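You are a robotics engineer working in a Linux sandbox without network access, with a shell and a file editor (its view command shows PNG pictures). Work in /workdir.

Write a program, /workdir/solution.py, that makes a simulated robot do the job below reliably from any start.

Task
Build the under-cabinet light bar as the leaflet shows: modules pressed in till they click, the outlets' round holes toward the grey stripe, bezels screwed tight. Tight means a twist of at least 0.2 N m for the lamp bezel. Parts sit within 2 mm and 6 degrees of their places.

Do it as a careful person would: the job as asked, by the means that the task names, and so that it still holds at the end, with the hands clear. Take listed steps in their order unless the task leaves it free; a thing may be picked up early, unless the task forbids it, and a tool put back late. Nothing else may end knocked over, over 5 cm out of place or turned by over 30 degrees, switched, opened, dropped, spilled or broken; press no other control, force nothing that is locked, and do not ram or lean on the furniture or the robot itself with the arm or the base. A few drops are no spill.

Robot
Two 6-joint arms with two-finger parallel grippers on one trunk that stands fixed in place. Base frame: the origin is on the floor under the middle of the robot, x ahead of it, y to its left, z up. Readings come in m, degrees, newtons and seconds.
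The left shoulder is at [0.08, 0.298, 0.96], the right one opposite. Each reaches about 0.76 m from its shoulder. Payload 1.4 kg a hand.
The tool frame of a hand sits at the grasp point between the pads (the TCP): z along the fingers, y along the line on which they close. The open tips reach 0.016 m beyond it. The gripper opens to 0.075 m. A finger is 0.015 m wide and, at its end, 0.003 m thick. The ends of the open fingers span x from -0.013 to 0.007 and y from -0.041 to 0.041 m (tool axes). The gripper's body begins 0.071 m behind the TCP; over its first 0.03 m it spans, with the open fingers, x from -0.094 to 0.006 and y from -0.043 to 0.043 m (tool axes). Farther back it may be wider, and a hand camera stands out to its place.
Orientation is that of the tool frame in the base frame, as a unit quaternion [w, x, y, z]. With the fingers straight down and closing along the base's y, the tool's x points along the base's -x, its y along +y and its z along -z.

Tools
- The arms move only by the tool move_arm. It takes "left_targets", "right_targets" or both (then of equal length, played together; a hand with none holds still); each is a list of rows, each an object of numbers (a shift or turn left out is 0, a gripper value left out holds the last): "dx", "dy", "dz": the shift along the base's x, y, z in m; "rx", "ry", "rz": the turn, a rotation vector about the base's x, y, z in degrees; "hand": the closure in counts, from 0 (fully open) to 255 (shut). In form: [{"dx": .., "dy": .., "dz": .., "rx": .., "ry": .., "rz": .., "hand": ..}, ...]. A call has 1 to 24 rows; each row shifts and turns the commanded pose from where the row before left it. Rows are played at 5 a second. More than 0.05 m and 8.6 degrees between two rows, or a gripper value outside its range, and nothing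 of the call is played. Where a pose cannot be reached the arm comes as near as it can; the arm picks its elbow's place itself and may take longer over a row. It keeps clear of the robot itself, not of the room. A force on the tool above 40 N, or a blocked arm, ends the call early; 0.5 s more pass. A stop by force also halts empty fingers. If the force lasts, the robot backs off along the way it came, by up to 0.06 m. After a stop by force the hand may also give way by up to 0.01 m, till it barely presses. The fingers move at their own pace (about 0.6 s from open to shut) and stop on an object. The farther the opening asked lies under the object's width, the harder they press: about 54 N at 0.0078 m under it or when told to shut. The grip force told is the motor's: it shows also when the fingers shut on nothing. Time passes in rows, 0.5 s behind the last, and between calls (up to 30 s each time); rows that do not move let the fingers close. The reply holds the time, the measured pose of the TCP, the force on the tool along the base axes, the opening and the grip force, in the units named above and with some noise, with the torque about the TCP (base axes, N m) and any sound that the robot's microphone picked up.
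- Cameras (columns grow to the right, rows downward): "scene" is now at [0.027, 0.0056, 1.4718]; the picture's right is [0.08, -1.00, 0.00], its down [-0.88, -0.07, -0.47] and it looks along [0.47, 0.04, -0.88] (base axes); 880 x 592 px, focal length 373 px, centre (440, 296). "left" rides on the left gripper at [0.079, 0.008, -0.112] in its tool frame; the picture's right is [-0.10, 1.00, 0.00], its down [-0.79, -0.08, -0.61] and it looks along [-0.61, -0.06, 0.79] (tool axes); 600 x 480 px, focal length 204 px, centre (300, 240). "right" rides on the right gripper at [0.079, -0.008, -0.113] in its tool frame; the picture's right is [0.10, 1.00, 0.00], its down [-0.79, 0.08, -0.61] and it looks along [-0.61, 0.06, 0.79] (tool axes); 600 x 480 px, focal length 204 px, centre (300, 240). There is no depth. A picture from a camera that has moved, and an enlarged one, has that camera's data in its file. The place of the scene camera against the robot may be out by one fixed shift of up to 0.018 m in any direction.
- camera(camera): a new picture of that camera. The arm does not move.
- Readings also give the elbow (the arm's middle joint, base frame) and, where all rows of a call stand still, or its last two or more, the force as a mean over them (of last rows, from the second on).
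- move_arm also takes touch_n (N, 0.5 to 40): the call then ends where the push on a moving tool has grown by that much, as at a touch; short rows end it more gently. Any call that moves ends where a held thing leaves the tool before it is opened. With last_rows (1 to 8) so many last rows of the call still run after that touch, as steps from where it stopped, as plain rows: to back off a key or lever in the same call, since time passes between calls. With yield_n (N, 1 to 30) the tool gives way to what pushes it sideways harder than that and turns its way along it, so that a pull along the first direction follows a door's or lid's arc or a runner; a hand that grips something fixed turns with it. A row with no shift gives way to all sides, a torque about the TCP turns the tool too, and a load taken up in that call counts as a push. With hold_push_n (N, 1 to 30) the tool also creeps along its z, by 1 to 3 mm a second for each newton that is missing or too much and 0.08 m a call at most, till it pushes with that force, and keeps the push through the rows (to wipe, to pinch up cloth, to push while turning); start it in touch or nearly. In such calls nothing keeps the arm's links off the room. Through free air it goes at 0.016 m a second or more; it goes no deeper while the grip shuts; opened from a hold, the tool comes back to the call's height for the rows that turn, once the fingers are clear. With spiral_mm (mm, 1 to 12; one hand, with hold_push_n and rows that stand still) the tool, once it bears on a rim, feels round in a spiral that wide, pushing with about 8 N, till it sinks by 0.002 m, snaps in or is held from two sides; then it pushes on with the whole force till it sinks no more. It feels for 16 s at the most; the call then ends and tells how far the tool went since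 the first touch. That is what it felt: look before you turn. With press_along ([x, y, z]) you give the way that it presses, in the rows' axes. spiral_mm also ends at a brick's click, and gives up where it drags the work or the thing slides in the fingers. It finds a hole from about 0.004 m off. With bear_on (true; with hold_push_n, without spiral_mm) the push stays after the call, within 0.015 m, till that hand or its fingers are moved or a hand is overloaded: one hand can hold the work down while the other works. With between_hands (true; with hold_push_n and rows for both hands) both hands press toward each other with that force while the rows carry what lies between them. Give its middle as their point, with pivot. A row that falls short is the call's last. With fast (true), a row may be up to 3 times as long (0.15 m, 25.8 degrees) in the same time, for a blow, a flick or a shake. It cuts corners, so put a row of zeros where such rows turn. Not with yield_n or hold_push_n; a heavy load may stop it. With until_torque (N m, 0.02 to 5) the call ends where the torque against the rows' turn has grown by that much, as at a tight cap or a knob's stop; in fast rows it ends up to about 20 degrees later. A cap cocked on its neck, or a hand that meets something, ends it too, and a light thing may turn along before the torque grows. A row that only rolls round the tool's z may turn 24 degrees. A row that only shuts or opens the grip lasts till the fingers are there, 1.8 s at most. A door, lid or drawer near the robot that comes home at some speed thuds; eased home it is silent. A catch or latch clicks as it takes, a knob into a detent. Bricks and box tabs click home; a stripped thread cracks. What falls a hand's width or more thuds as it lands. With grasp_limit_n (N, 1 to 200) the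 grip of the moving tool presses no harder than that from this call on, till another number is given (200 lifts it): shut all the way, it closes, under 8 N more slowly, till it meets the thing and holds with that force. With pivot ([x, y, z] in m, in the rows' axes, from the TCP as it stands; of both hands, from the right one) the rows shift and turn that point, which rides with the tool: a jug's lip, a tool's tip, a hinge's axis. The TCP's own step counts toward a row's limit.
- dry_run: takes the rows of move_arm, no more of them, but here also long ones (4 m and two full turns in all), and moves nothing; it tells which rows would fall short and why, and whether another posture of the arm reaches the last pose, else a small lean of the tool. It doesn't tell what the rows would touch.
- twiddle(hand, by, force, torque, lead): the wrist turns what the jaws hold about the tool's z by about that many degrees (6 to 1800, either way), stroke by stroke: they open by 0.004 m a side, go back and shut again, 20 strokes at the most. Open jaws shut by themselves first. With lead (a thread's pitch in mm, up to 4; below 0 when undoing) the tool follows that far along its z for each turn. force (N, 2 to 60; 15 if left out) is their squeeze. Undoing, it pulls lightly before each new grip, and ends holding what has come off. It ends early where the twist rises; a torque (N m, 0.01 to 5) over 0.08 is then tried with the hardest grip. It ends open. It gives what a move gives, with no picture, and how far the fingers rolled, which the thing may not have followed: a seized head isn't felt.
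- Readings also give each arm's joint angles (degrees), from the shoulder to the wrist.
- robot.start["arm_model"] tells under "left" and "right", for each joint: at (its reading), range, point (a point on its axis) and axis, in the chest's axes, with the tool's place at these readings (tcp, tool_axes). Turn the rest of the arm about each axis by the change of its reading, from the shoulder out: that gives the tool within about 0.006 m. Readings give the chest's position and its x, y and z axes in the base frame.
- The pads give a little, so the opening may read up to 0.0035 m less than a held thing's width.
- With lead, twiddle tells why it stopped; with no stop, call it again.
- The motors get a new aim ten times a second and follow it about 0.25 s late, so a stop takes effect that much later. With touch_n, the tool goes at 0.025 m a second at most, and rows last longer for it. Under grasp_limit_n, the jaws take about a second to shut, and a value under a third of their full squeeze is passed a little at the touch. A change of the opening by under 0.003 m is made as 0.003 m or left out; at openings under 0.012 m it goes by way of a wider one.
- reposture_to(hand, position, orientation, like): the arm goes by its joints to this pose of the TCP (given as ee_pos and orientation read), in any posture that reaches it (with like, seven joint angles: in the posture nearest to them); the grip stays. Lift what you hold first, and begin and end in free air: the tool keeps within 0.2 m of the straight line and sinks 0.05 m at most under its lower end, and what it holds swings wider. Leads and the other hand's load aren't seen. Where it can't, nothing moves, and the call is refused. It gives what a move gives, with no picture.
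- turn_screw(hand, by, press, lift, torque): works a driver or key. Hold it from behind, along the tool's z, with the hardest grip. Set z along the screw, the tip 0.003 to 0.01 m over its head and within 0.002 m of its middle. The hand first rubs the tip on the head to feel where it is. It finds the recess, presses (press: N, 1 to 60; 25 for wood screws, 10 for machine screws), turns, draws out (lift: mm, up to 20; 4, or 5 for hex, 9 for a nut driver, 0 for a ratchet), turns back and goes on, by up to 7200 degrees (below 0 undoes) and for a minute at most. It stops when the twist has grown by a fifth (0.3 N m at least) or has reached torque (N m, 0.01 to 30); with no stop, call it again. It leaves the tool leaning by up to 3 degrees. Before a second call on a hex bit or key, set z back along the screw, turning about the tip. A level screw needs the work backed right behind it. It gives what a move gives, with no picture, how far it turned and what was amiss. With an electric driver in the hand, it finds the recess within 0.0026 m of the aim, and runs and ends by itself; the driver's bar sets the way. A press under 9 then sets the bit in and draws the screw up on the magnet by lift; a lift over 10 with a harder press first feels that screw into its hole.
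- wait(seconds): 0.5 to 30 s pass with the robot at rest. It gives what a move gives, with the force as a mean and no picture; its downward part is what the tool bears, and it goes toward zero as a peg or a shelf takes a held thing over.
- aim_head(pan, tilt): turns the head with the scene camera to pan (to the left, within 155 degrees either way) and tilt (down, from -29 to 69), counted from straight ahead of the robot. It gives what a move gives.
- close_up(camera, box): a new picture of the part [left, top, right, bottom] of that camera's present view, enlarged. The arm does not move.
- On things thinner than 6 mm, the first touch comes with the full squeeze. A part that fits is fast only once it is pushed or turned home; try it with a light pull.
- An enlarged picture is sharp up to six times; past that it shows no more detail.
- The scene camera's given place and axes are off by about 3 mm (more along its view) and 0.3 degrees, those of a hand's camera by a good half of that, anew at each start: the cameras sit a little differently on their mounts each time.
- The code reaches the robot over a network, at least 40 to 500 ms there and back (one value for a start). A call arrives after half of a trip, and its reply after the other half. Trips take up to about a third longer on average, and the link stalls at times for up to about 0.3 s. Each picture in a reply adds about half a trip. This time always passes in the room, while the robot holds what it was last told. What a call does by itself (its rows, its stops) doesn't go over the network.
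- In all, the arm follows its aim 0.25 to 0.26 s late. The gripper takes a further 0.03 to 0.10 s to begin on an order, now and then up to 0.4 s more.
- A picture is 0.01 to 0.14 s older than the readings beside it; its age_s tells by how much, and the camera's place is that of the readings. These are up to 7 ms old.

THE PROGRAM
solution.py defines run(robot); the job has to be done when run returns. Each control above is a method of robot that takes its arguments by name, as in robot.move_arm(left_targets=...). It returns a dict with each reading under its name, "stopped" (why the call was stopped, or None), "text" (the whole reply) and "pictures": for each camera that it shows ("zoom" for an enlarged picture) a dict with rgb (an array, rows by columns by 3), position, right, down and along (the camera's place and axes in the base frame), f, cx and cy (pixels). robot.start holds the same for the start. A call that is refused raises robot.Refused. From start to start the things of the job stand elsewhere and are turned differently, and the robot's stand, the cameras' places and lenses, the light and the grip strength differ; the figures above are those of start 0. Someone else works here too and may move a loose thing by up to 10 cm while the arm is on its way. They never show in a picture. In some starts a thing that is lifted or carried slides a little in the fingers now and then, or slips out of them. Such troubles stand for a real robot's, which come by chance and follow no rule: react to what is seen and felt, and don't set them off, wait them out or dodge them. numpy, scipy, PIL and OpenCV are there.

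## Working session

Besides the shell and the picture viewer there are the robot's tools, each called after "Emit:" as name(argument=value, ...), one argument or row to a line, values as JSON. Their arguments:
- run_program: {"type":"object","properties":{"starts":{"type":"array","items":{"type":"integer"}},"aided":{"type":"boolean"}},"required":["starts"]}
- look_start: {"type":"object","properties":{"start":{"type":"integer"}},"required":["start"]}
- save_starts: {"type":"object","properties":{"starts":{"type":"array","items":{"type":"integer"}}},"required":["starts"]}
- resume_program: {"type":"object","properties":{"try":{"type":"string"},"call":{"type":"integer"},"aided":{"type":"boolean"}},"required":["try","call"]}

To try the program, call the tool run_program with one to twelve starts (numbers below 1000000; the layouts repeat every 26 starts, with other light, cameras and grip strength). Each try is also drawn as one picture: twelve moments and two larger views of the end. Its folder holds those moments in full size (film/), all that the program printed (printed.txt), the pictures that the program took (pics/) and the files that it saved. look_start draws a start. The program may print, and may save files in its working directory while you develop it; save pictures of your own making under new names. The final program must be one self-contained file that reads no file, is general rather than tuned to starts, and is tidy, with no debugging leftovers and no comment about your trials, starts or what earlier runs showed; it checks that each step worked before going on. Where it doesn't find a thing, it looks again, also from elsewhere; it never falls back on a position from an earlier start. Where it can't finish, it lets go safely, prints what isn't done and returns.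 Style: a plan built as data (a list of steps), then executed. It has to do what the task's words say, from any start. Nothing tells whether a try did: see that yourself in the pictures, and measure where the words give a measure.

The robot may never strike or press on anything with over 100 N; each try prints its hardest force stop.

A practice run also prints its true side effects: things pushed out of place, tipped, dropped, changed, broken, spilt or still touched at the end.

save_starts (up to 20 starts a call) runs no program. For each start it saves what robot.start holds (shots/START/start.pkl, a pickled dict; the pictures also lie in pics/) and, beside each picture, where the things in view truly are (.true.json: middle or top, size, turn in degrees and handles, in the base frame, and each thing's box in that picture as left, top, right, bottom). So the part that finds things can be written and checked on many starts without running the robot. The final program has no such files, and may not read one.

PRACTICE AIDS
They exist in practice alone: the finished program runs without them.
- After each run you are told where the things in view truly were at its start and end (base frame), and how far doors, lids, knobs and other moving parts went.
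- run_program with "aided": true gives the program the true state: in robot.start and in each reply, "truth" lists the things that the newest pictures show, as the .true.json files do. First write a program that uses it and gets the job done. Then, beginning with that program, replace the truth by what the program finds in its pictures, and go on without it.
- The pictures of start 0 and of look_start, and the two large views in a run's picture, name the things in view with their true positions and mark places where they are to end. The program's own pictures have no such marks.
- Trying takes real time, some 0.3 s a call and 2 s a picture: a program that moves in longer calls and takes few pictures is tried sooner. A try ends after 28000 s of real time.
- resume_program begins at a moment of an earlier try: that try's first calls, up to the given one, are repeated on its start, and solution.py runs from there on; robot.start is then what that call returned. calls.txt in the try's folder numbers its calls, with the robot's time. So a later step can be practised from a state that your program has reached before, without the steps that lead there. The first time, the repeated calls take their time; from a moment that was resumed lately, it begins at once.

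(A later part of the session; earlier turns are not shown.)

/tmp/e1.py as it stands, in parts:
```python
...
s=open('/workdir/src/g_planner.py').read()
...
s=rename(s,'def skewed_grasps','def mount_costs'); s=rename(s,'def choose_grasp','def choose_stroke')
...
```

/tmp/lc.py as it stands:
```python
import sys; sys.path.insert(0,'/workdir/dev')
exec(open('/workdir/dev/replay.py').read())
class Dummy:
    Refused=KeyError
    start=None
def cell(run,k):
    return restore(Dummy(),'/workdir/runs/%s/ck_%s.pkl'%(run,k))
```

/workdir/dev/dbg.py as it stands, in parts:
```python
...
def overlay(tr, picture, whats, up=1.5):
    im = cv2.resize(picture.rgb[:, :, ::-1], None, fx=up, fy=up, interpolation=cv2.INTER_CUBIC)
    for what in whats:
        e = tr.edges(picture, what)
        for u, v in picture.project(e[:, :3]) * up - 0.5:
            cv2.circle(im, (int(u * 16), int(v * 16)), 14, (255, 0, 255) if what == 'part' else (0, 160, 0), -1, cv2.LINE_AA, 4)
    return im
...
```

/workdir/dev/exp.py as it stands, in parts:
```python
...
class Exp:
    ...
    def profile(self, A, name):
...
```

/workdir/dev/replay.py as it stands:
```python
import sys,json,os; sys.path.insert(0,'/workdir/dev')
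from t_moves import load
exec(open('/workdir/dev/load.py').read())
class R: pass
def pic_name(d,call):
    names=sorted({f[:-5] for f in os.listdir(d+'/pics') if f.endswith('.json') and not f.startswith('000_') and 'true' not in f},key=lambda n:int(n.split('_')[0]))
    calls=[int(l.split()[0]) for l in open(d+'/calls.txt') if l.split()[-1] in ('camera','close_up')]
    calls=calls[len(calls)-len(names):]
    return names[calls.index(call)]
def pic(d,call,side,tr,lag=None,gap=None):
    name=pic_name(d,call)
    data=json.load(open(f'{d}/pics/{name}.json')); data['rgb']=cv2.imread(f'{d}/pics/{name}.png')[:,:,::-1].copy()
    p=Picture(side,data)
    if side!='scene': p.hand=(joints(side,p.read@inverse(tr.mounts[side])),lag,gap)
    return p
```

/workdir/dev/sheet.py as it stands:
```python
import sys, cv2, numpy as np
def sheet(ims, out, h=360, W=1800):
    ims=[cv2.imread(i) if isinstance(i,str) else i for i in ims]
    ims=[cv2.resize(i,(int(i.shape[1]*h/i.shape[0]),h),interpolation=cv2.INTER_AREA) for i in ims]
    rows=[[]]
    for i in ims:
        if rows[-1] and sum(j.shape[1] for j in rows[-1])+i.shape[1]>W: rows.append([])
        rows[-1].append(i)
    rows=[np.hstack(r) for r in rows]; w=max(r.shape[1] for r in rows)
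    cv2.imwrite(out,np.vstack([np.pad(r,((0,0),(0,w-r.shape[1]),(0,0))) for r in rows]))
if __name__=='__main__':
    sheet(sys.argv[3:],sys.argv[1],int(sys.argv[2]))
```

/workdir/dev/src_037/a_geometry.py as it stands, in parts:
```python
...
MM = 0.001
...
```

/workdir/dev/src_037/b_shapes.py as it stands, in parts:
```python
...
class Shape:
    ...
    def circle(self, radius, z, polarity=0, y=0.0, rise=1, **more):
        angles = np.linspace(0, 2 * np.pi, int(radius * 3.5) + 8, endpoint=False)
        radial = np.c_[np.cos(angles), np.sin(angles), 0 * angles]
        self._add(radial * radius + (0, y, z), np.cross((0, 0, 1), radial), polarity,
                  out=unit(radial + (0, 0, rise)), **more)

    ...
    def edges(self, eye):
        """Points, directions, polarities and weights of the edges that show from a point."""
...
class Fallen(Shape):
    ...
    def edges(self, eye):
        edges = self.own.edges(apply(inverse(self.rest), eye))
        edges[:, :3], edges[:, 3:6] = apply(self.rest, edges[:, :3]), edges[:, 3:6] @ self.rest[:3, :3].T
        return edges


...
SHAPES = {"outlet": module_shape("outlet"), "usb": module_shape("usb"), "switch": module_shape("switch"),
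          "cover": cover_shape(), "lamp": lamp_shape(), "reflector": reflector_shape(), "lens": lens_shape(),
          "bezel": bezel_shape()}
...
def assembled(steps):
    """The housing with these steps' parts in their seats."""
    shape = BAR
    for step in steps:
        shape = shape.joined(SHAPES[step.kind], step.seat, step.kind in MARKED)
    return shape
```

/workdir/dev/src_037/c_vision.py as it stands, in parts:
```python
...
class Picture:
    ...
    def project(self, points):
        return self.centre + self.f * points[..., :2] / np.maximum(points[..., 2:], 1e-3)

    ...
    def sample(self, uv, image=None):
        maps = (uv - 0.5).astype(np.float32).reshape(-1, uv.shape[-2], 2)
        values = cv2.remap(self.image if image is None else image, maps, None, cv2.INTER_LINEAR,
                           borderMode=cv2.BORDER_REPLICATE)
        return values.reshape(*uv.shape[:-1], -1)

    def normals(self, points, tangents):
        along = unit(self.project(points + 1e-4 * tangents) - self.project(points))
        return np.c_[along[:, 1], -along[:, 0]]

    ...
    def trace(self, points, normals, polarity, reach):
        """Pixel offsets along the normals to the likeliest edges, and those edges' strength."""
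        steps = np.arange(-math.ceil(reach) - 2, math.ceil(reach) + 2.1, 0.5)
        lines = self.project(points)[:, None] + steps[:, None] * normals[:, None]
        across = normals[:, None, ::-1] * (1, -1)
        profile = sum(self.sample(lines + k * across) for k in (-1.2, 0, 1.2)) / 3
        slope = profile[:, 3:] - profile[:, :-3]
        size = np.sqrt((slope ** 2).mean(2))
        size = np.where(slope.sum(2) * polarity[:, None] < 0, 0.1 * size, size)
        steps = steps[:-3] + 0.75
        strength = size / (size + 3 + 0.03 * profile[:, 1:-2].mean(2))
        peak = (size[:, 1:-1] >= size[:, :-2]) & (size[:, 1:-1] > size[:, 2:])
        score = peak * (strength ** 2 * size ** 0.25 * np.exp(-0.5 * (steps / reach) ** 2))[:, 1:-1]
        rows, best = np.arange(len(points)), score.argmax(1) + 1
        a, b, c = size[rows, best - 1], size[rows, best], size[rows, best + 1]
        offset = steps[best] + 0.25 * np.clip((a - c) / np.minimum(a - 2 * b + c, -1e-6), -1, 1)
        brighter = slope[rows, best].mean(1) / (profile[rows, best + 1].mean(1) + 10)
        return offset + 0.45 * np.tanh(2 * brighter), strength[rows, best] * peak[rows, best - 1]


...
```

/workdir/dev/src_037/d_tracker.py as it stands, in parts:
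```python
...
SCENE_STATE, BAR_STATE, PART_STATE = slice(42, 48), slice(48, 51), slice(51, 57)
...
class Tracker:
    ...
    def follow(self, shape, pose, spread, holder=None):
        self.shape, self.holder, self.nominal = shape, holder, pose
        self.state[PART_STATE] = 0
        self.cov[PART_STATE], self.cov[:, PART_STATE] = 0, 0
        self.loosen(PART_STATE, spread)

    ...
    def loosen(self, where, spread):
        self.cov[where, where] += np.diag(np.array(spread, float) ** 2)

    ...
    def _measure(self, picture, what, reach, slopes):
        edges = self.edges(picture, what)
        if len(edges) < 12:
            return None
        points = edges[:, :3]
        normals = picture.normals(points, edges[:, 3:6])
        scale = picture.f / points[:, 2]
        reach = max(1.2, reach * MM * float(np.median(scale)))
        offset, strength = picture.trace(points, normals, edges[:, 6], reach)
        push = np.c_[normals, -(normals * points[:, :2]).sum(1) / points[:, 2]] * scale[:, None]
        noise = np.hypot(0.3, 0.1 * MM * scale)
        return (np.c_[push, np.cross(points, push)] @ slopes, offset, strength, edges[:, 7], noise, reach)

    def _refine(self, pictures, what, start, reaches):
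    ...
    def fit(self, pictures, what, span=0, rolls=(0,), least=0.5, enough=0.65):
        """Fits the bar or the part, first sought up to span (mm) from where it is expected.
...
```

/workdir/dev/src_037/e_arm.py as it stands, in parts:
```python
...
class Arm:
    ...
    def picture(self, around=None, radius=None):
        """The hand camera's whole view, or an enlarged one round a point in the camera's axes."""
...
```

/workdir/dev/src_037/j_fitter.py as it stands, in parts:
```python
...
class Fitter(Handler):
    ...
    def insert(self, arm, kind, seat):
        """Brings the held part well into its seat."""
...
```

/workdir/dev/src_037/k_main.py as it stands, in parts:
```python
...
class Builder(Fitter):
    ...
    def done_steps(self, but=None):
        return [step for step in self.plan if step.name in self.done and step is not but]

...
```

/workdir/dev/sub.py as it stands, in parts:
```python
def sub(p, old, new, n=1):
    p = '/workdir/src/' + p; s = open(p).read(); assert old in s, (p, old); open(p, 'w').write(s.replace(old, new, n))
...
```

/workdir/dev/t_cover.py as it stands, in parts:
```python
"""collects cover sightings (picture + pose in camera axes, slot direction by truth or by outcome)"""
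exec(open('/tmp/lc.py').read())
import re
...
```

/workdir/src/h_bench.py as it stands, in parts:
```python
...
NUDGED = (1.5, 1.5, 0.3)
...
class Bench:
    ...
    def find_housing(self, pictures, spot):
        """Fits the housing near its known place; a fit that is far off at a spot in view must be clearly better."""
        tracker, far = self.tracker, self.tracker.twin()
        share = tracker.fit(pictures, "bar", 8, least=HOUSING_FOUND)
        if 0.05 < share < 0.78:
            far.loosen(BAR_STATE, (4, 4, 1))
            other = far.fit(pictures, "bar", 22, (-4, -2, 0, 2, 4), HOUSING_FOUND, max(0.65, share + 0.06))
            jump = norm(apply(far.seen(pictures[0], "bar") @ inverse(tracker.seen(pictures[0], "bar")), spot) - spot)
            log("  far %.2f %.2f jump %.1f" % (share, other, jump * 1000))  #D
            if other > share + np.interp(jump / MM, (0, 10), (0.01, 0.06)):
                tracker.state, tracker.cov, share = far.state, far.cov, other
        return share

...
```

```bash
cd /workdir; python dev/sheet.py /tmp/s.png 600 runs/037_start26/fits/0598_look.jpg runs/037_start33/fits/0335_look.jpg; sed -n 412,420p runs/037_start26/out.txt | cut -c1-200;  sed -n 195,210p runs/037_start33/out.txt | cut -c1-200
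```

```text
 608   look 0.86 [-1.  -0.1  0.5  0.5  0.5 -0. ]
 612   set down [-1.4  0.   1.3 -0.2  0.2 -0. ]
 613 choose reflector [400.9 102.9 -40. ] left [ 0. 54. 10. 15.  0.]
 618   look 0.78 [ 0.3 -0.4  0.   0.   0.   0. ] bar 0.91 [523.8 117.7  -0.3]
 618   sighted reflector [ 0.3 -0.4  0.   0.   0.   0. ] facing 1.00
 618   settle [-4.7  2.1 11.6]
 619   settle [0.9 2.  1. ]
 621   look 0.89 [-0.  -0.5  0.1  0.   0.   0. ]
 621   settle [2.  1.6 0.7]
 329   set down [ 0.4 -3.1  6.2 -1.2  0.1  0.4]
 330 choose usb [ 375.1  139.  -169.6] right [  2.8  56.  180.   39.    0. ]
 335   far 0.47 0.64 jump 10.9
 335   look 0.79 [-0.5  5.2  0.   0.   0.  -0.1] bar 0.64 [584.3 -22.4   3. ]
 335   sighted usb [-0.5  5.2  0.   0.   0.  -0.1] facing 1.00
 335   settle [ 0.4  2.5 11.7]
 336   settle [-0.4  1.9  1.9]
 338   look 0.75 [-0.9  5.   0.   0.   0.  -0.4]
 338   settle [-1.6  1.  -0.7]
 339   shut 34.0
 341   look 0.78 [ 0.5  0.6  0.4  0.5 -0.3 -1.8]
 341   mount cost 2.4 of 12.7 held [ 1.4  0.1  0.  -1.5 -0.6 -1.1]
 346   look 0.79 [ 0.4  0.5  0.3  0.5 -0.2 -1.9] bar 0.88 [586.  -20.2   1. ]
 349   bear [-5.4 -2.8 20.8 -4.9  4.9  0.2] [ 0.  0. -3.]
 350   bear [-2.1  0.2 20.9 -4.8  4.6  0.1] [ 1.3  0.9 -3. ]
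 351   bear [-1.7  0.2 20.9 -4.7  4.6  0.1] [ 2.1  1.  -3. ]
```

View /tmp/s.png

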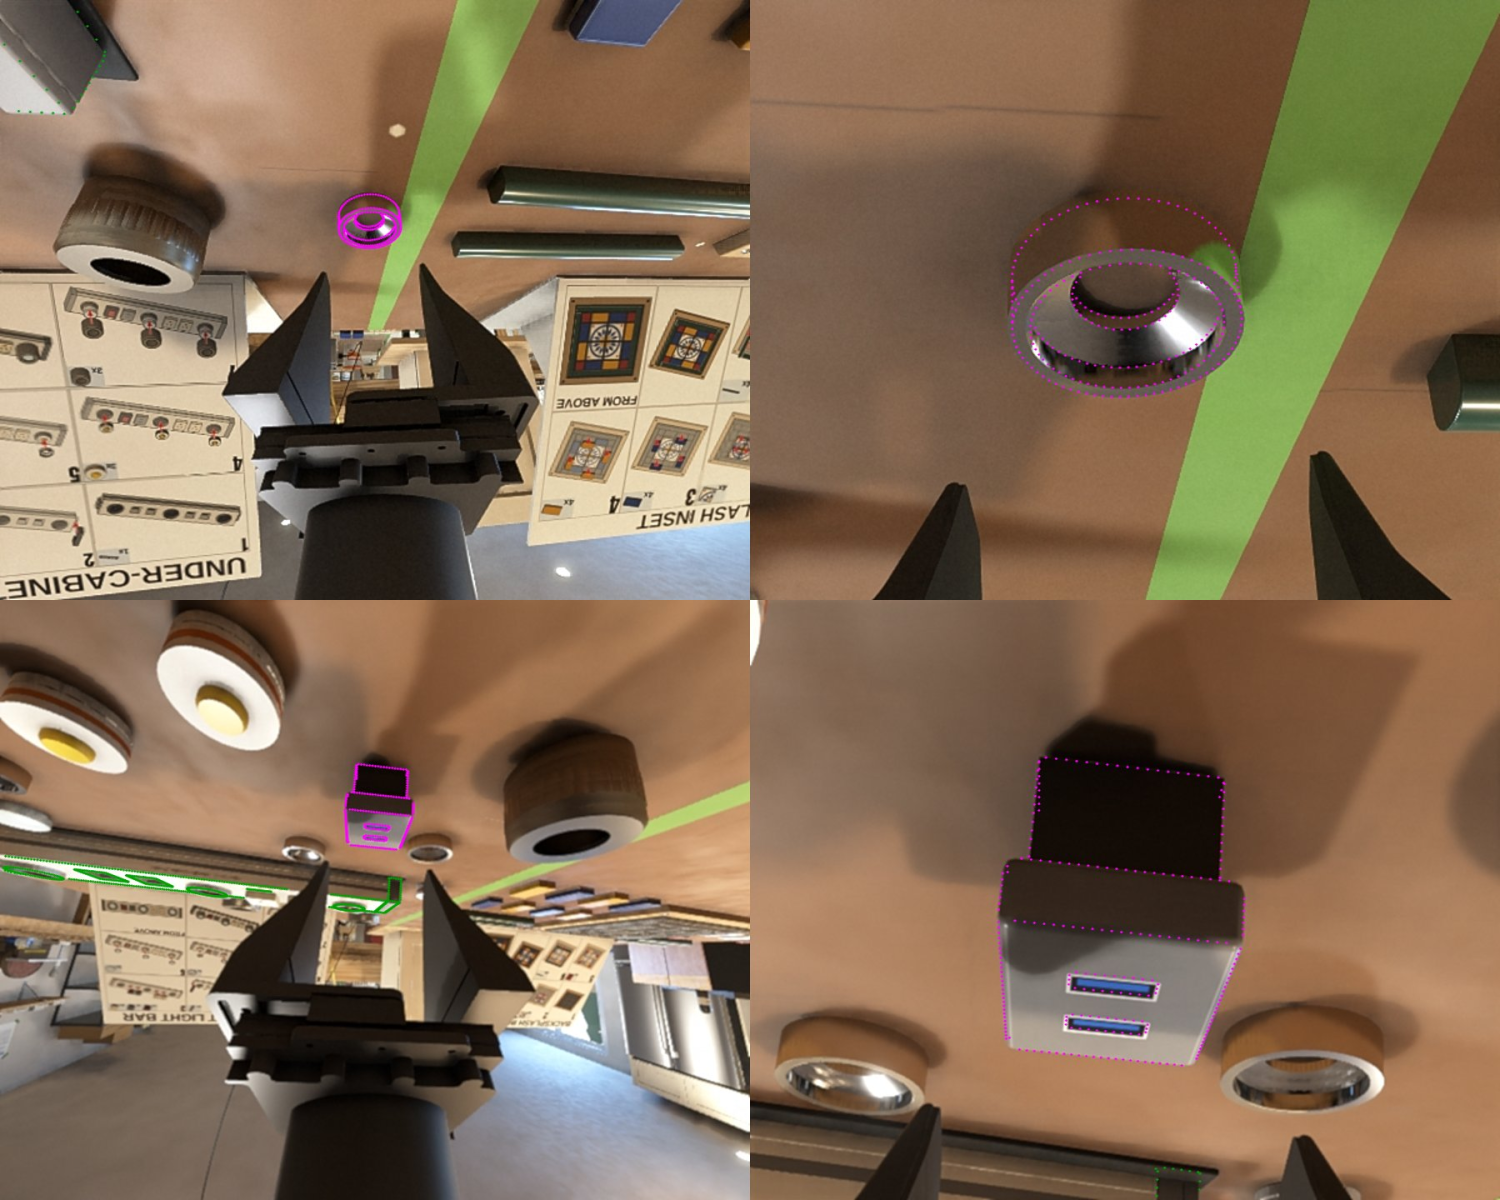

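```bash
cd /workdir; sed -n 515,545p runs/037_start28/out.txt | cut -c1-200; grep -n "look 0.[0-5]\|bar 0.[0-5]" runs/037_start28/out.txt | cut -c1-160; cat dev/t_moves.py | head -20
```

```text
 786   mount cost 1.8 of 9.4 held [-1.1  0.7 -1.9 -0.4 -0.2 -0.1]
 791   far 0.75 0.74 jump 0.1
 791   look 0.80 [ 1.1  0.  -0.4 -0.2 -0.1 -0. ] bar 0.75 [529.2  13.7  -0.6]
 794   bear [-3.  -0.1  2.5  2.1 -6.6  0.1] [ 0.  0. -3.]
 795   bear [-1.2 -0.6  1.7  2.  -7.  -0. ] [ 1.6  0.2 -3. ]
 796   bear [-1.1  0.2  1.8  2.2 -7.   0. ] [ 2.2  0.8 -3. ]
 797   bear [-0.2 -0.4  1.5  2.1 -7.1 -0. ] [ 3.   0.5 -3. ]
 798   bear [ 1.4  1.   1.1  2.3 -7.6  0. ] [ 3.5  1.3 -3. ]
 799   bear [ 2.7 -0.2  1.3  2.2 -7.7 -0.2] [ 4.3  0.7 -3. ]
 800   bear [ 0.3  0.8 -0.8  0.3 -1.2  0. ] [ 0.  0. -3.]
 803   far 0.69 0.69 jump 0.0
 803   look 0.85 [ 1.2  0.2 -0.5 -1.4  0.9 -0. ] bar 0.69 [529.4  14.5  -0.5]
 803   in? [ 0.5  0.5 -0.2 -0.2  0.2 -0.1]
 809   far 0.49 0.49 jump 0.0
 809   look 0.78 [-0.1 -0.3 -1.  -0.2  0.2  0. ] bar 0.49 [529.3  14.4  -0.6]
right reflector: the housing isn't where it was
 809 CKPT t2 t=1159
 821 head: bar 0.89 0.89 [527.4  12.1  -0.9] [527.4  12.1  -0.9]
 821 survey 6 lens(339,116) lens(523,-298) lens(686,-343) bezel(405,-9) bezel(304,27) bezel(644,150)
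 821 ===== right reflector
 826   far 0.67 0.67 jump 0.1
 826   look 0.82 [ 0.1  0.7 -0.5 -0.2 -0.1  0. ] bar 0.67 [527.9  11.7  -0.6]
 826   sits [ 0.1  0.7 -0.5 -0.2 -0.1  0. ]
 826 CKPT 12 t=1192
 826 ===== left lens
 826 choose lens [339.  116.2   0. ] left [  0.  54. 330.  12.   0.]
 833   far 0.71 0.71 jump 0.6
 833   look 0.88 [ 0.5 -0.3  0.   0.   0.   0. ] bar 0.71 [527.8  11.9  -0.6]
 833   sighted lens [ 0.5 -0.3  0.   0.   0.   0. ] facing 1.00
 833   settle [-1.7 -0.  15.1]
 834   settle [-0.3 -0.4 -0.5]
7:  34   look 0.74 [-0.7 -3.4  0.   0.   0.  -0.2] bar 0.00 [527.9  15.6  -0.5]
12:  42   look 0.90 [1.  1.4 0.  0.  0.  0.3] bar 0.00 [529.1  16.4  -0.6]
15:  46   look 0.84 [-0.8  0.6  0.   0.   0.   0.1] bar 0.00 [529.2  16.2  -0.6]
126: 221   look 0.82 [-0.2 -2.6  0.1  0.   0.  -1.2] bar 0.56 [527.2  13.7  -0.8]
171: 293   look 0.85 [-7.  -4.4 -0.   0.   0.  -0.1] bar 0.00 [528.3  12.2  -0.6]
277: 455   look 0.83 [-4.5  0.7  0.   0.   0.  -0.2] bar 0.00 [527.4  12.1  -0.6]
321: 513   look 0.86 [ 4.1 -2.3  0.   0.   0.  -0.9] bar 0.52 [528.2  14.   -0.8]
529: 809   look 0.78 [-0.1 -0.3 -1.  -0.2  0.2  0. ] bar 0.49 [529.3  14.4  -0.6]
607: 928   look 0.51 [-0.3 -0.5  0.1  0.7 -0.1  0. ] bar 0.65 [526.4  13.9  -0.7]
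612: 937   look 0.56 [-0.  -0.3  0.3  0.2  0.1  0. ] bar 0.88 [526.6  13.4  -0.7]
616: 941   look 0.46 [-0.6 -0.9  1.   1.2 -0.9  0. ] bar 0.64 [526.6  14.1  -0.7]
630: 960   look 0.77 [-0.1  0.  -0.   0.   0.   0. ] bar 0.00 [526.1  13.3  -0.7]
649: 982   look 0.81 [-0.2 -1.   2.4 -0.3 -2.7  0. ] bar 0.59 [527.3  15.3  -0.3]
663:1005   look 0.49 [ 0.2 -0.3  0.2 -0.  -0.   0. ] bar 0.62 [526.5  13.2  -0.5]
665:1010   look 0.48 [ 0.5 -0.4  0.2  0.3  0.3  0. ] bar 0.82 [526.2  13.7  -0.6]
683:1034   look 0.58 [-0.2  0.4 -0.1 -0.1 -0.3  0. ] bar 0.80 [526.9  12.9  -0.6]
685:1039   look 0.47 [ 0.3 -0.1  0.2  0.2  0.1  0. ] bar 0.79 [526.8  12.2  -0.6]
import pickle,glob,sys,numpy as np
np.set_printoptions(suppress=True,linewidth=250,precision=2)
def load(p):
    out=[]
    with open(p,'rb') as f:
        while True:
            try: out.append(pickle.load(f))
            except EOFError: return out
if __name__=='__main__':
    R=load(sys.argv[1]); a,b=int(sys.argv[2]),int(sys.argv[3])
    for n,side,(q0,aim0,lag0),path,rest,q,aim,lag,fr in R:
        if a<=n<=b:
            f=lambda v:' '.join('%6.2f'%x for x in v)
            print('%3d %s r%d n%2d | want %s | got %s | aim-q %s'%(n,side[0],rest,len(path),f(path[-1]-q0),f(q-path[-1]),f(aim-q)))
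```

```bash
cd /workdir; cat > /tmp/t_sat.py <<'E'
exec(open('/tmp/lc.py').read())
d='/workdir/runs/037_start28'
c=cell('037_start28','t2'); tr=c.tracker; a=c.arm
ps=[pic(d,k,a.side,tr,a.lag,a.gap) for k in (808,809)]
for p in ps:
    e=tr.edges(p,'bar'); uv=p.project(e[:,:3]); n=p.normals(e[:,:3],e[:,3:6])
    v=np.stack([p.sample((uv+k*n)[None])[0] for k in (-2,0,2)],1)
    print(p.size,len(e),np.percentile(v.min((1,2)),[10,25,50,75,90]),np.percentile(v.min(1).max(1),[10,25,50,75,90]), np.percentile(p.rgb.reshape(-1,3),99,axis=0))
cv2.imwrite('/tmp/s.png',np.hstack([overlay(tr,p,['bar','part'],1.4) for p in ps]))
E
python /tmp/t_sat.py
```

```text
[600 480] 680 [ 75.6 133.4 179.4 194.6 211.8] [101.2 176.1 235.7 249.6 251.8] [255. 255. 255.]
[600 480] 217 [ 56.9  99.9 126.1 220.4 247.3] [ 70.7 115.8 213.2 231.4 254.1] [255. 255. 255.]
```

View /tmp/s.png

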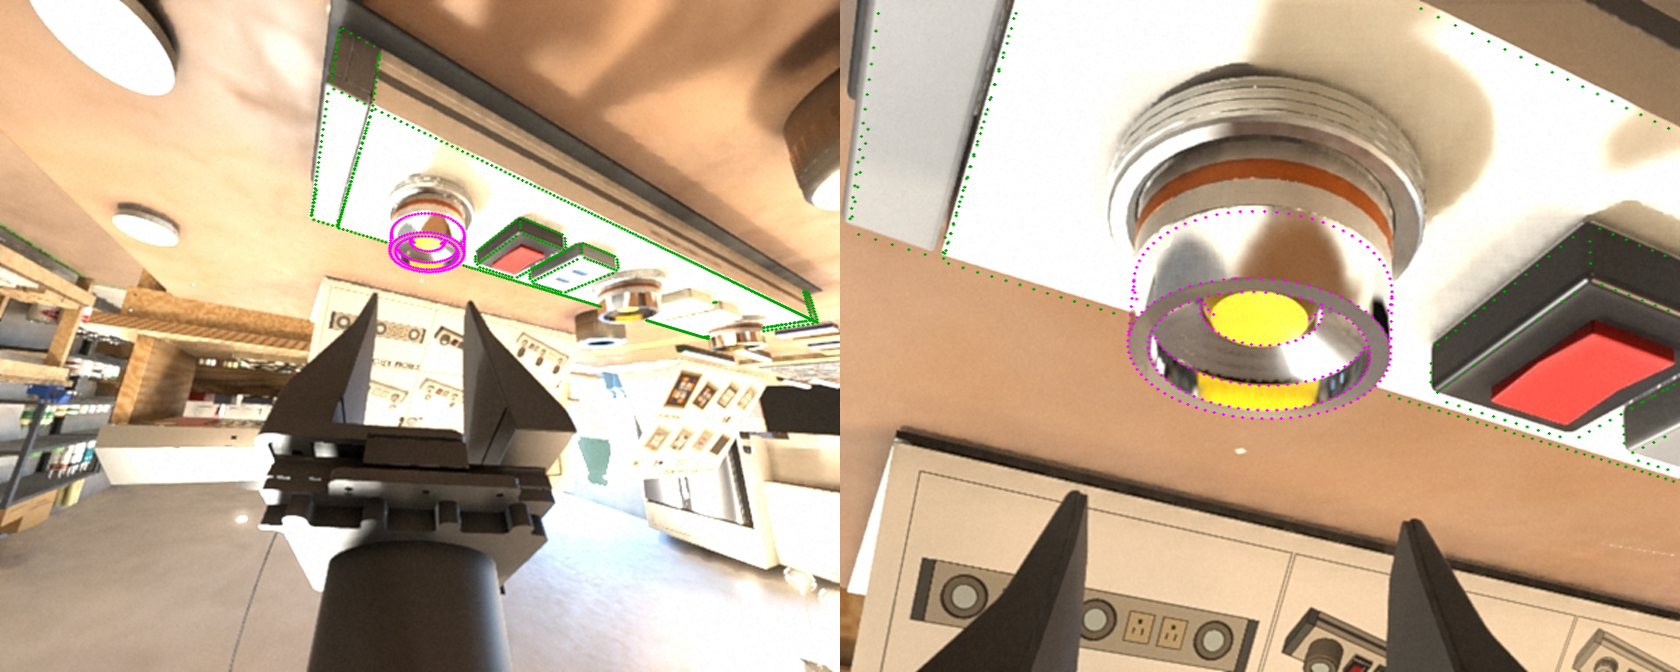

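```bash
cd /workdir; cat > /tmp/t_sat.py <<'E'
exec(open('/tmp/lc.py').read())
d='/workdir/runs/037_start28'
c=cell('037_start28','t2'); tr=c.tracker; a=c.arm
ps=[pic(d,k,a.side,tr,a.lag,a.gap) for k in (808,809)]
print(tr.fit(ps,'bar',8,least=0.3))
ims=[]
for p in ps:
    e=tr.edges(p,'bar'); uv=p.project(e[:,:3]); n=p.normals(e[:,:3],e[:,3:6])
    v=np.stack([p.sample((uv+k*n)[None])[0] for k in (-3,3)],1).mean(2)
    scale=p.f/e[:,2]
    off,st=p.trace(e[:,:3],n,e[:,6],max(1.2,0.7e-3*np.median(scale)))
    noise=np.hypot(0.3,1e-4*scale)
    sign=np.sign(v[:,1]-v[:,0]); sat=v.max(1)>245; ok=st>0.35
    print('sat',sat.sum(),'ok',ok.mean(), 'toward bright: sat',np.percentile((off*sign)[sat&ok],[10,25,50,75,90]).round(2).tolist(),'other',np.percentile((off*sign)[~sat&ok],[10,25,50,75,90]).round(2).tolist(), 'noise',np.median(noise))
    hit=ok&(abs(off)<2.2*noise)
    print(' share',e[hit,7].sum()/e[:,7].sum(), e[:,7].sum(), 'sat share',e[hit&sat,7].sum()/e[sat,7].sum())
    im=cv2.resize(p.rgb[:,:,::-1],None,fx=2,fy=2,interpolation=cv2.INTER_CUBIC)
    for (u,w),h,o in zip(uv*2-.5,hit,ok): cv2.circle(im,(int(u*16),int(w*16)),20,(0,160,0) if h else (0,0,255) if o else (255,0,0),-1,cv2.LINE_AA,4)
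    ims.append(im)
cv2.imwrite('/tmp/s.png',np.hstack([ims[0][:600,400:],ims[1][:600]]))
E
python /tmp/t_sat.py
```

```text
0.5322434150772025
sat 490 ok 0.9469026548672567 toward bright: sat [-1.15, -0.9, -0.73, -0.46, -0.06] other [-0.93, -0.62, -0.15, 0.55, 1.3] noise 0.31932709955556765
 share 0.44440909813901697 628.7 sat share 0.41782432143620435
sat 124 ok 0.9716981132075472 toward bright: sat [-0.89, -0.14, 0.0, 0.27, 0.4] other [-2.25, -1.22, -0.25, -0.01, 0.91] noise 0.5159818601987731
 share 0.8362866966411003 189.05 sat share 0.9274193548387096
```

View /tmp/s.png

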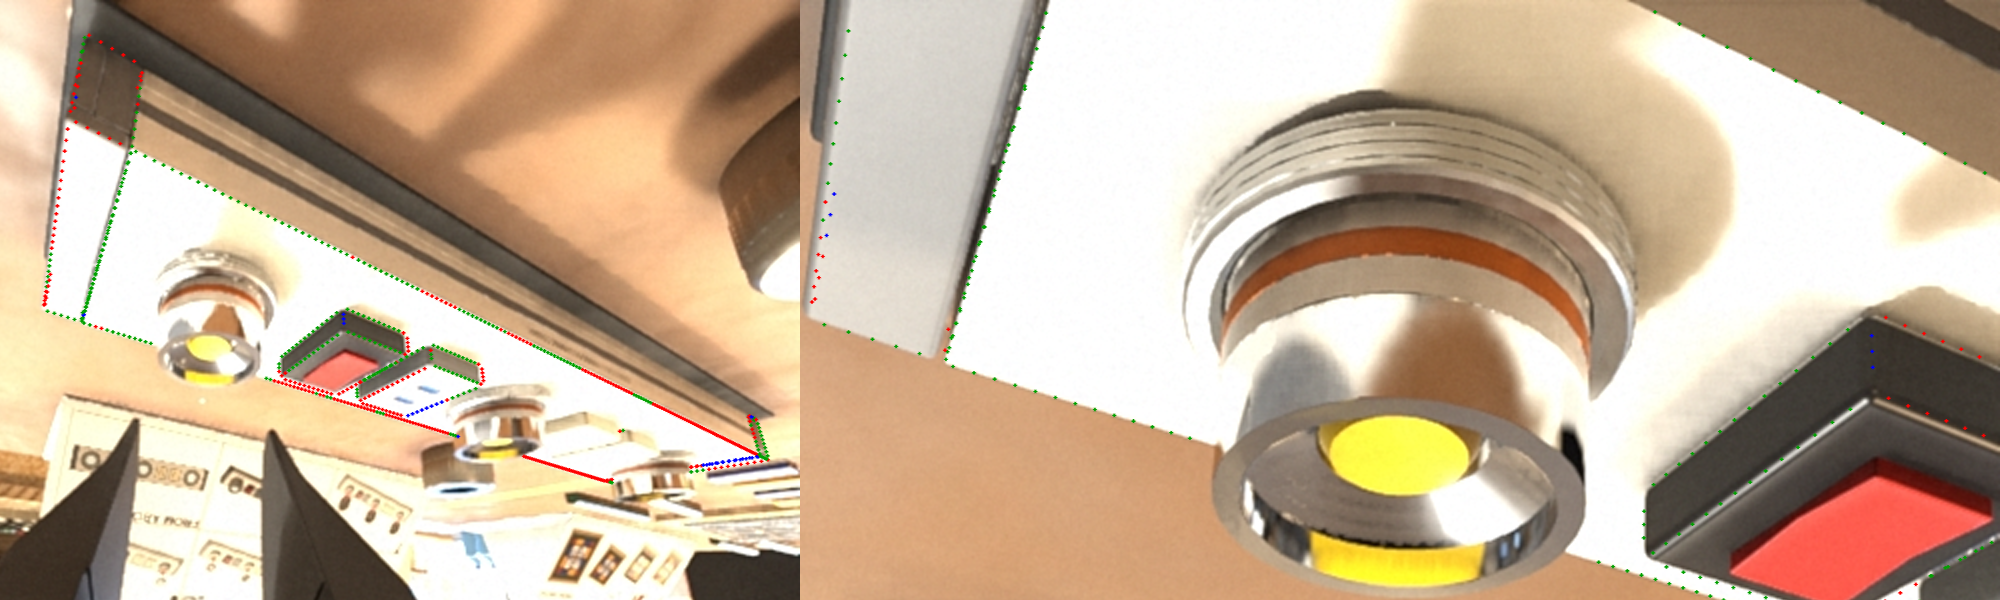

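```bash
cd /workdir; cat > /tmp/t_sat2.py <<'E'
exec(open('/tmp/lc.py').read())
import re
res=[]
for run in sorted(glob.glob('/workdir/runs/03[67]_start*')):
    name=run.split('/')[-1]; lines=open(run+'/out.txt').read().split('\n'); row=[]
    for k in (2,4,6,8,10,11,12,14,15,17,'t2'):
        if not os.path.exists(f'{run}/ck_{k}.pkl'): continue
        n=[int(l.split()[0]) for l in lines if f'CKPT {k} ' in l][-1]
        if not any(l.split()[:2]==[str(n),'look'] and 'bar' in l for l in lines): continue
        c=cell(name,k); tr=c.tracker; a=c.arm
        ps=[pic(run,j,a.side,tr,a.lag,a.gap) for j in (n-1,n)]
        tr.loosen(BAR_STATE,NUDGED)
        row.append(tr.fit(ps,'bar',8,least=0.3))
    print(name,' '.join('%.2f'%s for s in row)); res+=row
print(np.percentile(res,[0,5,25,50]).round(3).tolist(),np.mean(res))
E
python /tmp/t_sat2.py
python - <<'E'
import sys; sys.path.insert(0,'/workdir/dev')
from sub import *
sub('src/c_vision.py','''        """Pixel offsets along the normals to the likeliest edges, and those edges' strength."""''','''        """Pixel offsets along the normals to the likeliest edges, their strength, and the glare that blurs them."""''')
sub('src/c_vision.py','''        return offset + 0.45 * np.tanh(2 * brighter), strength[rows, best] * peak[rows, best - 1]
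''','''        beside = np.clip(best + 1 + np.where(brighter > 0, 5, -4), 0, profile.shape[1] - 1)
        glare = np.clip((profile[rows, beside].mean(1) - 238) / 12, 0, 1)
        offset += 0.45 * np.tanh(2 * brighter) + 0.3 * glare * np.sign(brighter)
        return offset, strength[rows, best] * peak[rows, best - 1], glare
''')
sub('src/d_tracker.py','offset, strength = picture.trace(','offset, strength, glare = picture.trace(')
sub('src/d_tracker.py','noise = np.hypot(0.3, 0.1 * MM * scale)','noise = np.hypot(0.3 + 0.1 * glare, 0.1 * MM * scale)')
E
grep -n "\.trace(" src/*.py; python /tmp/t_sat2.py
```

```text
036_start36 0.88 0.83 0.84
036_start37 0.86 0.86 0.88 0.92 0.89 0.85 0.90 0.95 0.92 0.90
036_start38 0.89 0.87
036_start52 0.88 0.88 0.79 0.91
037_start26 0.88 0.87 0.77 0.92 0.83 0.93 0.84 0.90 0.87 0.85
037_start28 0.63 0.88 0.73 0.84 0.86 0.88 0.65 0.85 0.59 0.85 0.53
037_start29 0.87 0.87 0.79 0.92 0.87 0.92 0.82 0.89 0.82 0.91
037_start33 0.91 0.74 0.76 0.86 0.92 0.88 0.91 0.87 0.80
[0.53, 0.65, 0.835, 0.87] 0.847524723893503
src/a_geometry.py:43:    sine, cosine = math.sqrt(v @ v), (np.trace(matrix) - 1) / 2
src/d_tracker.py:163:        offset, strength = picture.trace(points, normals, edges[:, 6], reach)
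036_start36 0.88 0.83 0.84
036_start37 0.86 0.86 0.88 0.92 0.89 0.85 0.90 0.95 0.92 0.90
036_start38 0.89 0.87
036_start52 0.88 0.88 0.79 0.91
037_start26 0.88 0.87 0.77 0.92 0.83 0.93 0.84 0.90 0.87 0.85
037_start28 0.63 0.88 0.73 0.84 0.86 0.88 0.65 0.85 0.59 0.85 0.53
037_start29 0.87 0.87 0.79 0.92 0.87 0.92 0.82 0.89 0.82 0.91
037_start33 0.91 0.74 0.76 0.86 0.92 0.88 0.91 0.87 0.80
[0.53, 0.65, 0.835, 0.87] 0.847524723893503Traceback (most recent call last):
  File "<stdin>", line 3, in <module>
  File "/workdir/dev/sub.py", line 2, in sub
    p = '/workdir/src/' + p; s = open(p).read(); assert old in s, (p, old); open(p, 'w').write(s.replace(old, new, n))
                                 ~~~~^^^
FileNotFoundError: [Errno 2] No such file or directory: '/workdir/src/src/c_vision.py'
```

```bash
cd /workdir; python - <<'E'
import sys; sys.path.insert(0,'/workdir/dev')
from sub import *
sub('c_vision.py','''        """Pixel offsets along the normals to the likeliest edges, and those edges' strength."""''','''        """Pixel offsets along the normals to the likeliest edges, their strength, and the glare beside them."""''')
sub('c_vision.py','''        return offset + 0.45 * np.tanh(2 * brighter), strength[rows, best] * peak[rows, best - 1]
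''','''        beside = np.clip(best + np.where(brighter > 0, 6, -3), 0, profile.shape[1] - 1)
        glare = np.clip((profile[rows, beside].mean(1) - 238) / 12, 0, 1)
        offset += 0.45 * np.tanh(2 * brighter) + 0.3 * glare * np.sign(brighter)
        return offset, strength[rows, best] * peak[rows, best - 1], glare
''')
sub('d_tracker.py','offset, strength = picture.trace(','offset, strength, glare = picture.trace(')
sub('d_tracker.py','noise = np.hypot(0.3, 0.1 * MM * scale)','noise = np.hypot(0.3 + 0.1 * glare, 0.1 * MM * scale)')
E
python /tmp/t_sat2.py
```

```text
036_start36 0.88 0.83 0.84
036_start37 0.86 0.86 0.87 0.92 0.89 0.85 0.92 0.95 0.93 0.90
036_start38 0.89 0.86
036_start52 0.88 0.87 0.80 0.92
037_start26 0.88 0.87 0.77 0.92 0.83 0.92 0.83 0.90 0.87 0.85
037_start28 0.79 0.88 0.88 0.85 0.86 0.88 0.82 0.87 0.79 0.85 0.77
037_start29 0.87 0.87 0.80 0.92 0.86 0.92 0.83 0.89 0.82 0.92
037_start33 0.90 0.78 0.77 0.87 0.93 0.91 0.92 0.88 0.80
[0.765, 0.782, 0.837, 0.872] 0.8657664215957923
```

```bash
cd /workdir; grep -n "CKPT 1[345]" -B12 runs/037_start28/out.txt | grep "look\|sits\|CKPT\|line" | cut -c1-140; cat > /tmp/t_lens.py <<'E'
exec(open('/tmp/lc.py').read())
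ims=[]
for run in sorted(glob.glob('/workdir/runs/03[67]_start*')):
    name=run.split('/')[-1]; lines=open(run+'/out.txt').read().split('\n'); row=[]
    for k in (13,14,15):
        if not os.path.exists(f'{run}/ck_{k}.pkl'): continue
        n=[int(l.split()[0]) for l in lines if f'CKPT {k} ' in l][-1]
        old=[l.split()[2] for l in lines if l.split()[:2]==[str(n),'look']]
        c=cell(name,k); tr=c.tracker; a=c.arm
        step=c.plan[k-1]
        tr.built=assembled(c.done_steps(but=step))
        ps=[pic(run,j,a.side,tr,a.lag,a.gap) for j in (n-1,n)]
        tr.follow(SHAPES['lens'],step.seat,(2,2,2,4,4,0),'bar')
        tr.loosen(BAR_STATE,NUDGED); tr.fit(ps,'bar',8,least=0.3)
        s=tr.fit(ps[-1:],'part',4,least=0.3)
        row.append('%s->%.2f'%(old[-1],s))
        if '28' in name: ims.append(overlay(tr,ps[1],['part'],1.2))
    print(name,*row)
cv2.imwrite('/tmp/s.png',np.hstack(ims))
E
python /tmp/t_lens.py; grep -n "def lens\|lens" src/b_shapes.py
```

```text
561- 863   look 0.75 [-1.4  0.5  0.6  0.2  0.1  0. ] bar 0.85 [528.1  12.   -0.9]
571- 876   look 0.73 [-0.2 -0.3  0.2  0.   0.2  0. ] bar 0.76 [528.9  12.4  -0.8]
572- 876   sits [-0.2 -0.3  0.2  0.   0.2 -0. ]
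573: 876 CKPT 13 t=1265
616- 941   look 0.46 [-0.6 -0.9  1.   1.2 -0.9  0. ] bar 0.64 [526.6  14.1  -0.7]
625- 954   look 0.77 [ 0.2 -0.   0.5 -0.2 -0.1  0. ] bar 0.85 [526.1  13.4  -0.7]
626- 954   sits [ 0.2 -0.   0.5 -0.2 -0.1 -0. ]
627: 954 CKPT 14 t=1387
683-1034   look 0.58 [-0.2  0.4 -0.1 -0.1 -0.3  0. ] bar 0.80 [526.9  12.9  -0.6]
684-1034   sits [-0.2  0.4 -0.1 -0.1 -0.3 -0. ]
685-1039   look 0.47 [ 0.3 -0.1  0.2  0.2  0.1  0. ] bar 0.79 [526.8  12.2  -0.6]
686-1039   sits [ 0.3 -0.1  0.2  0.2  0.1 -0. ]
688-1043   look 0.65 [ 0.2  0.   0.4 -0.1  0.2  0. ] bar 0.60 [526.7  12.2  -0.5]
689-1043   sits [ 0.2  0.   0.4 -0.1  0.2  0. ]
690:1043 CKPT 15 t=1525
036_start36
036_start37 0.77->0.80 0.80->0.80 0.77->0.77
036_start38
036_start52
037_start26 0.85->0.85 0.69->0.70 0.85->0.86
037_start28 0.73->0.76 0.77->0.80 0.65->0.66
037_start29 0.83->0.85 0.80->0.80 0.80->0.80
037_start33 0.84->0.86 0.77->0.77 0.70->0.70
223:def lens_shape():
276:          "cover": cover_shape(), "lamp": lamp_shape(), "reflector": reflector_shape(), "lens": lens_shape(),
279:ROUND = ("lamp", "reflector", "lens", "bezel")
280:LOOSE = ("reflector", "lens")
305:    if kind == "lens":
310:    for radius in {"lamp": (3.4,), "reflector": (10.1, 19.3), "lens": (15.9,), "bezel": (25.3, 28.1)}.get(kind, ()):
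332:    for kind, low, high in (("lamp", 4, 14), ("reflector", 0, 13), ("lens", 0, 13), ("bezel", 18, 24)):
```

View /tmp/s.png

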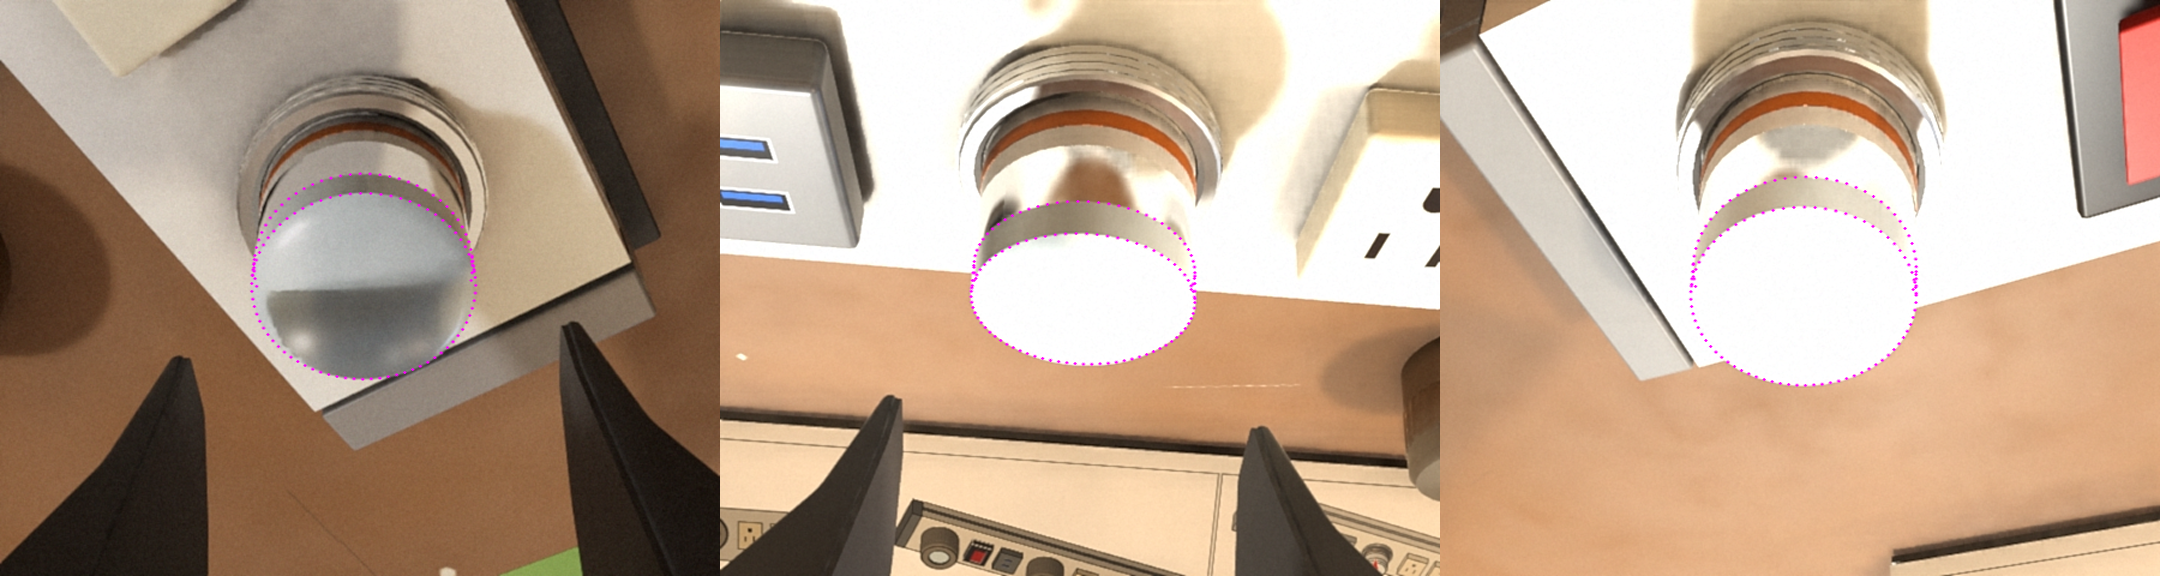

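```bash
cd /workdir; python - <<'E'
import sys; sys.path.insert(0,'/workdir/dev')
from sub import *
sub('d_tracker.py','''        return (np.c_[push, np.cross(points, push)] @ slopes, offset, strength, edges[:, 7], noise, reach)
''','''        weight = edges[:, 7] * (1 - 0.6 * glare * (strength < 0.35))
        return (np.c_[push, np.cross(points, push)] @ slopes, offset, strength, weight, noise, reach)
''')
sub('h_bench.py','if 0.05 < share < 0.78:','if tracker.holder and 0.05 < share < 0.78:')
E
python /tmp/t_lens.py; python /tmp/t_sat2.py | tail -1; cat src/b_shapes.py | sed -n 268,354p
```

```text
036_start36
036_start37 0.77->0.80 0.80->0.80 0.77->0.78
036_start38
036_start52
037_start26 0.85->0.85 0.69->0.77 0.85->0.86
037_start28 0.73->0.76 0.77->0.85 0.65->0.79
037_start29 0.83->0.85 0.80->0.80 0.80->0.80
037_start33 0.84->0.86 0.77->0.79 0.70->0.74
[0.768, 0.783, 0.839, 0.872] 0.8676157029777402
        shape.solid(tip + knee)
        shape.solid(knee + root)
    shape.box((-94, 9), (-70, 70), (-101, -68))
    return shape


BAR, STACKS, LEAFLET = bar_shape(), stacks_shape(), leaflet_shape()
SHAPES = {"outlet": module_shape("outlet"), "usb": module_shape("usb"), "switch": module_shape("switch"),
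          "cover": cover_shape(), "lamp": lamp_shape(), "reflector": reflector_shape(), "lens": lens_shape(),
          "bezel": bezel_shape()}
MODULES = ("outlet", "usb", "switch")
ROUND = ("lamp", "reflector", "lens", "bezel")
LOOSE = ("reflector", "lens")
MARKED = ("cover", "usb", "switch", "bezel")


def cut_slot(shape):
    shape.solids, shape.hulls = [], []
    shape.box((-40, 40), (1.6, 7.75), (0.2, 29.9))
    shape.box((-40, 40), (-7.75, 7.75), (24.6, 29.9))
    shape.line((-12.9, -7.75, 24.6), (12.9, -7.75, 24.6))
    for side in (-1, 1):
        shape.box((20.9 * side, 40 * side), (-7.75, 7.75), (0.2, 29.9))
        shape.box((12.9 * side, 40 * side), (-7.75, -3.8), (0.2, 29.9))
        rim = [(x * side, y, 0.2) for x, y in ((12.9, -7.75), (12.9, -3.8), (20.9, -3.8), (20.9, 1.6), (0, 1.6))]
        for a, b in zip([(12.9 * side, -7.75, 24.6), *rim], rim):
            shape.line(a, b, step=0.8, trim=0.7)


def whole_shape(kind):
    """A part's shape with what tells its underside from its top."""
    shape = copy.deepcopy(SHAPES[kind])
    shape.samples[:, 11] = np.minimum(shape.samples[:, 11], 1)
    if kind == "cover":
        cut_slot(shape)
    if kind in MODULES:
        shape.block(15.8, 12.7, 0, 1.4, top=0, bottom=0.3)
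    if kind == "lens":
        shape.cone(15.9, 0, 15.9, 4)
        shape.cone(19.3, 10.05, 4, 12, outline=False)
    if kind == "bezel":
        shape.cone(28, 37.3, 26.3, 39, outline=False)
    for radius in {"lamp": (3.4,), "reflector": (10.1, 19.3), "lens": (15.9,), "bezel": (25.3, 28.1)}.get(kind, ()):
        shape.circle(radius, 0, rise=-1, weight=0.5)
    return shape


WHOLE = {kind: whole_shape(kind) for kind in SHAPES}

# A fallen part is turned by an angle, and so tips into the next way to lie, till it is upright.
Fall = collections.namedtuple("Fall", "kind then angle")
FALLS = {}


def add_fall(kind, way, up, pinch, then=None, angle=78):
    form, then = f"{kind} {way}", f"{kind} {then}" if then else kind
    FALLS[form], SHAPES[form] = Fall(kind, then, angle), Fallen(WHOLE[kind], up, SHAPES[then].rest[2, :3], pinch)


def add_falls():
    for kind in MODULES:
        add_fall(kind, "on its side", (0, 0.988, 0.156), (0, 0, 21))
        add_fall(kind, "on end", (0.985, 0, 0.174), (0, 0, 21))
        add_fall(kind, "upside down", (0, 0, -1), (0, 0, 19), "on its side")
    for kind, low, high in (("lamp", 4, 14), ("reflector", 0, 13), ("lens", 0, 13), ("bezel", 18, 24)):
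        add_fall(kind, "on its side", (1, 0, 0), (0, 0, high))
        add_fall(kind, "upside down", (0, 0, -1), (0, 0, low), "on its side", 90 if kind in LOOSE else 84)
    add_fall("lamp", "leaning", (0.375, 0, -0.927), (0, 0, 4), "on its side", 66)
    add_fall("cover", "on end", (1, 0, 0), (24, 0, 17), angle=80)
    add_fall("cover", "on its other end", (-1, 0, 0), (-24, 0, 17), angle=80)
    for way, up in (("on its back", (0, -1, 0)), ("on its face", (0, 1, 0)), ("upside down", (0, 0, -1))):
        add_fall("cover", way, up, (24, 0, 15), "on end", 90)


add_falls()


def height_of(form):
    return SHAPES[form].corners[:, 2].max()


def assembled(steps):
    """The housing with these steps' parts in their seats."""
    shape = BAR
    for step in steps:
        shape = shape.joined(SHAPES[step.kind], step.seat, step.kind in MARKED)
    return shape
```

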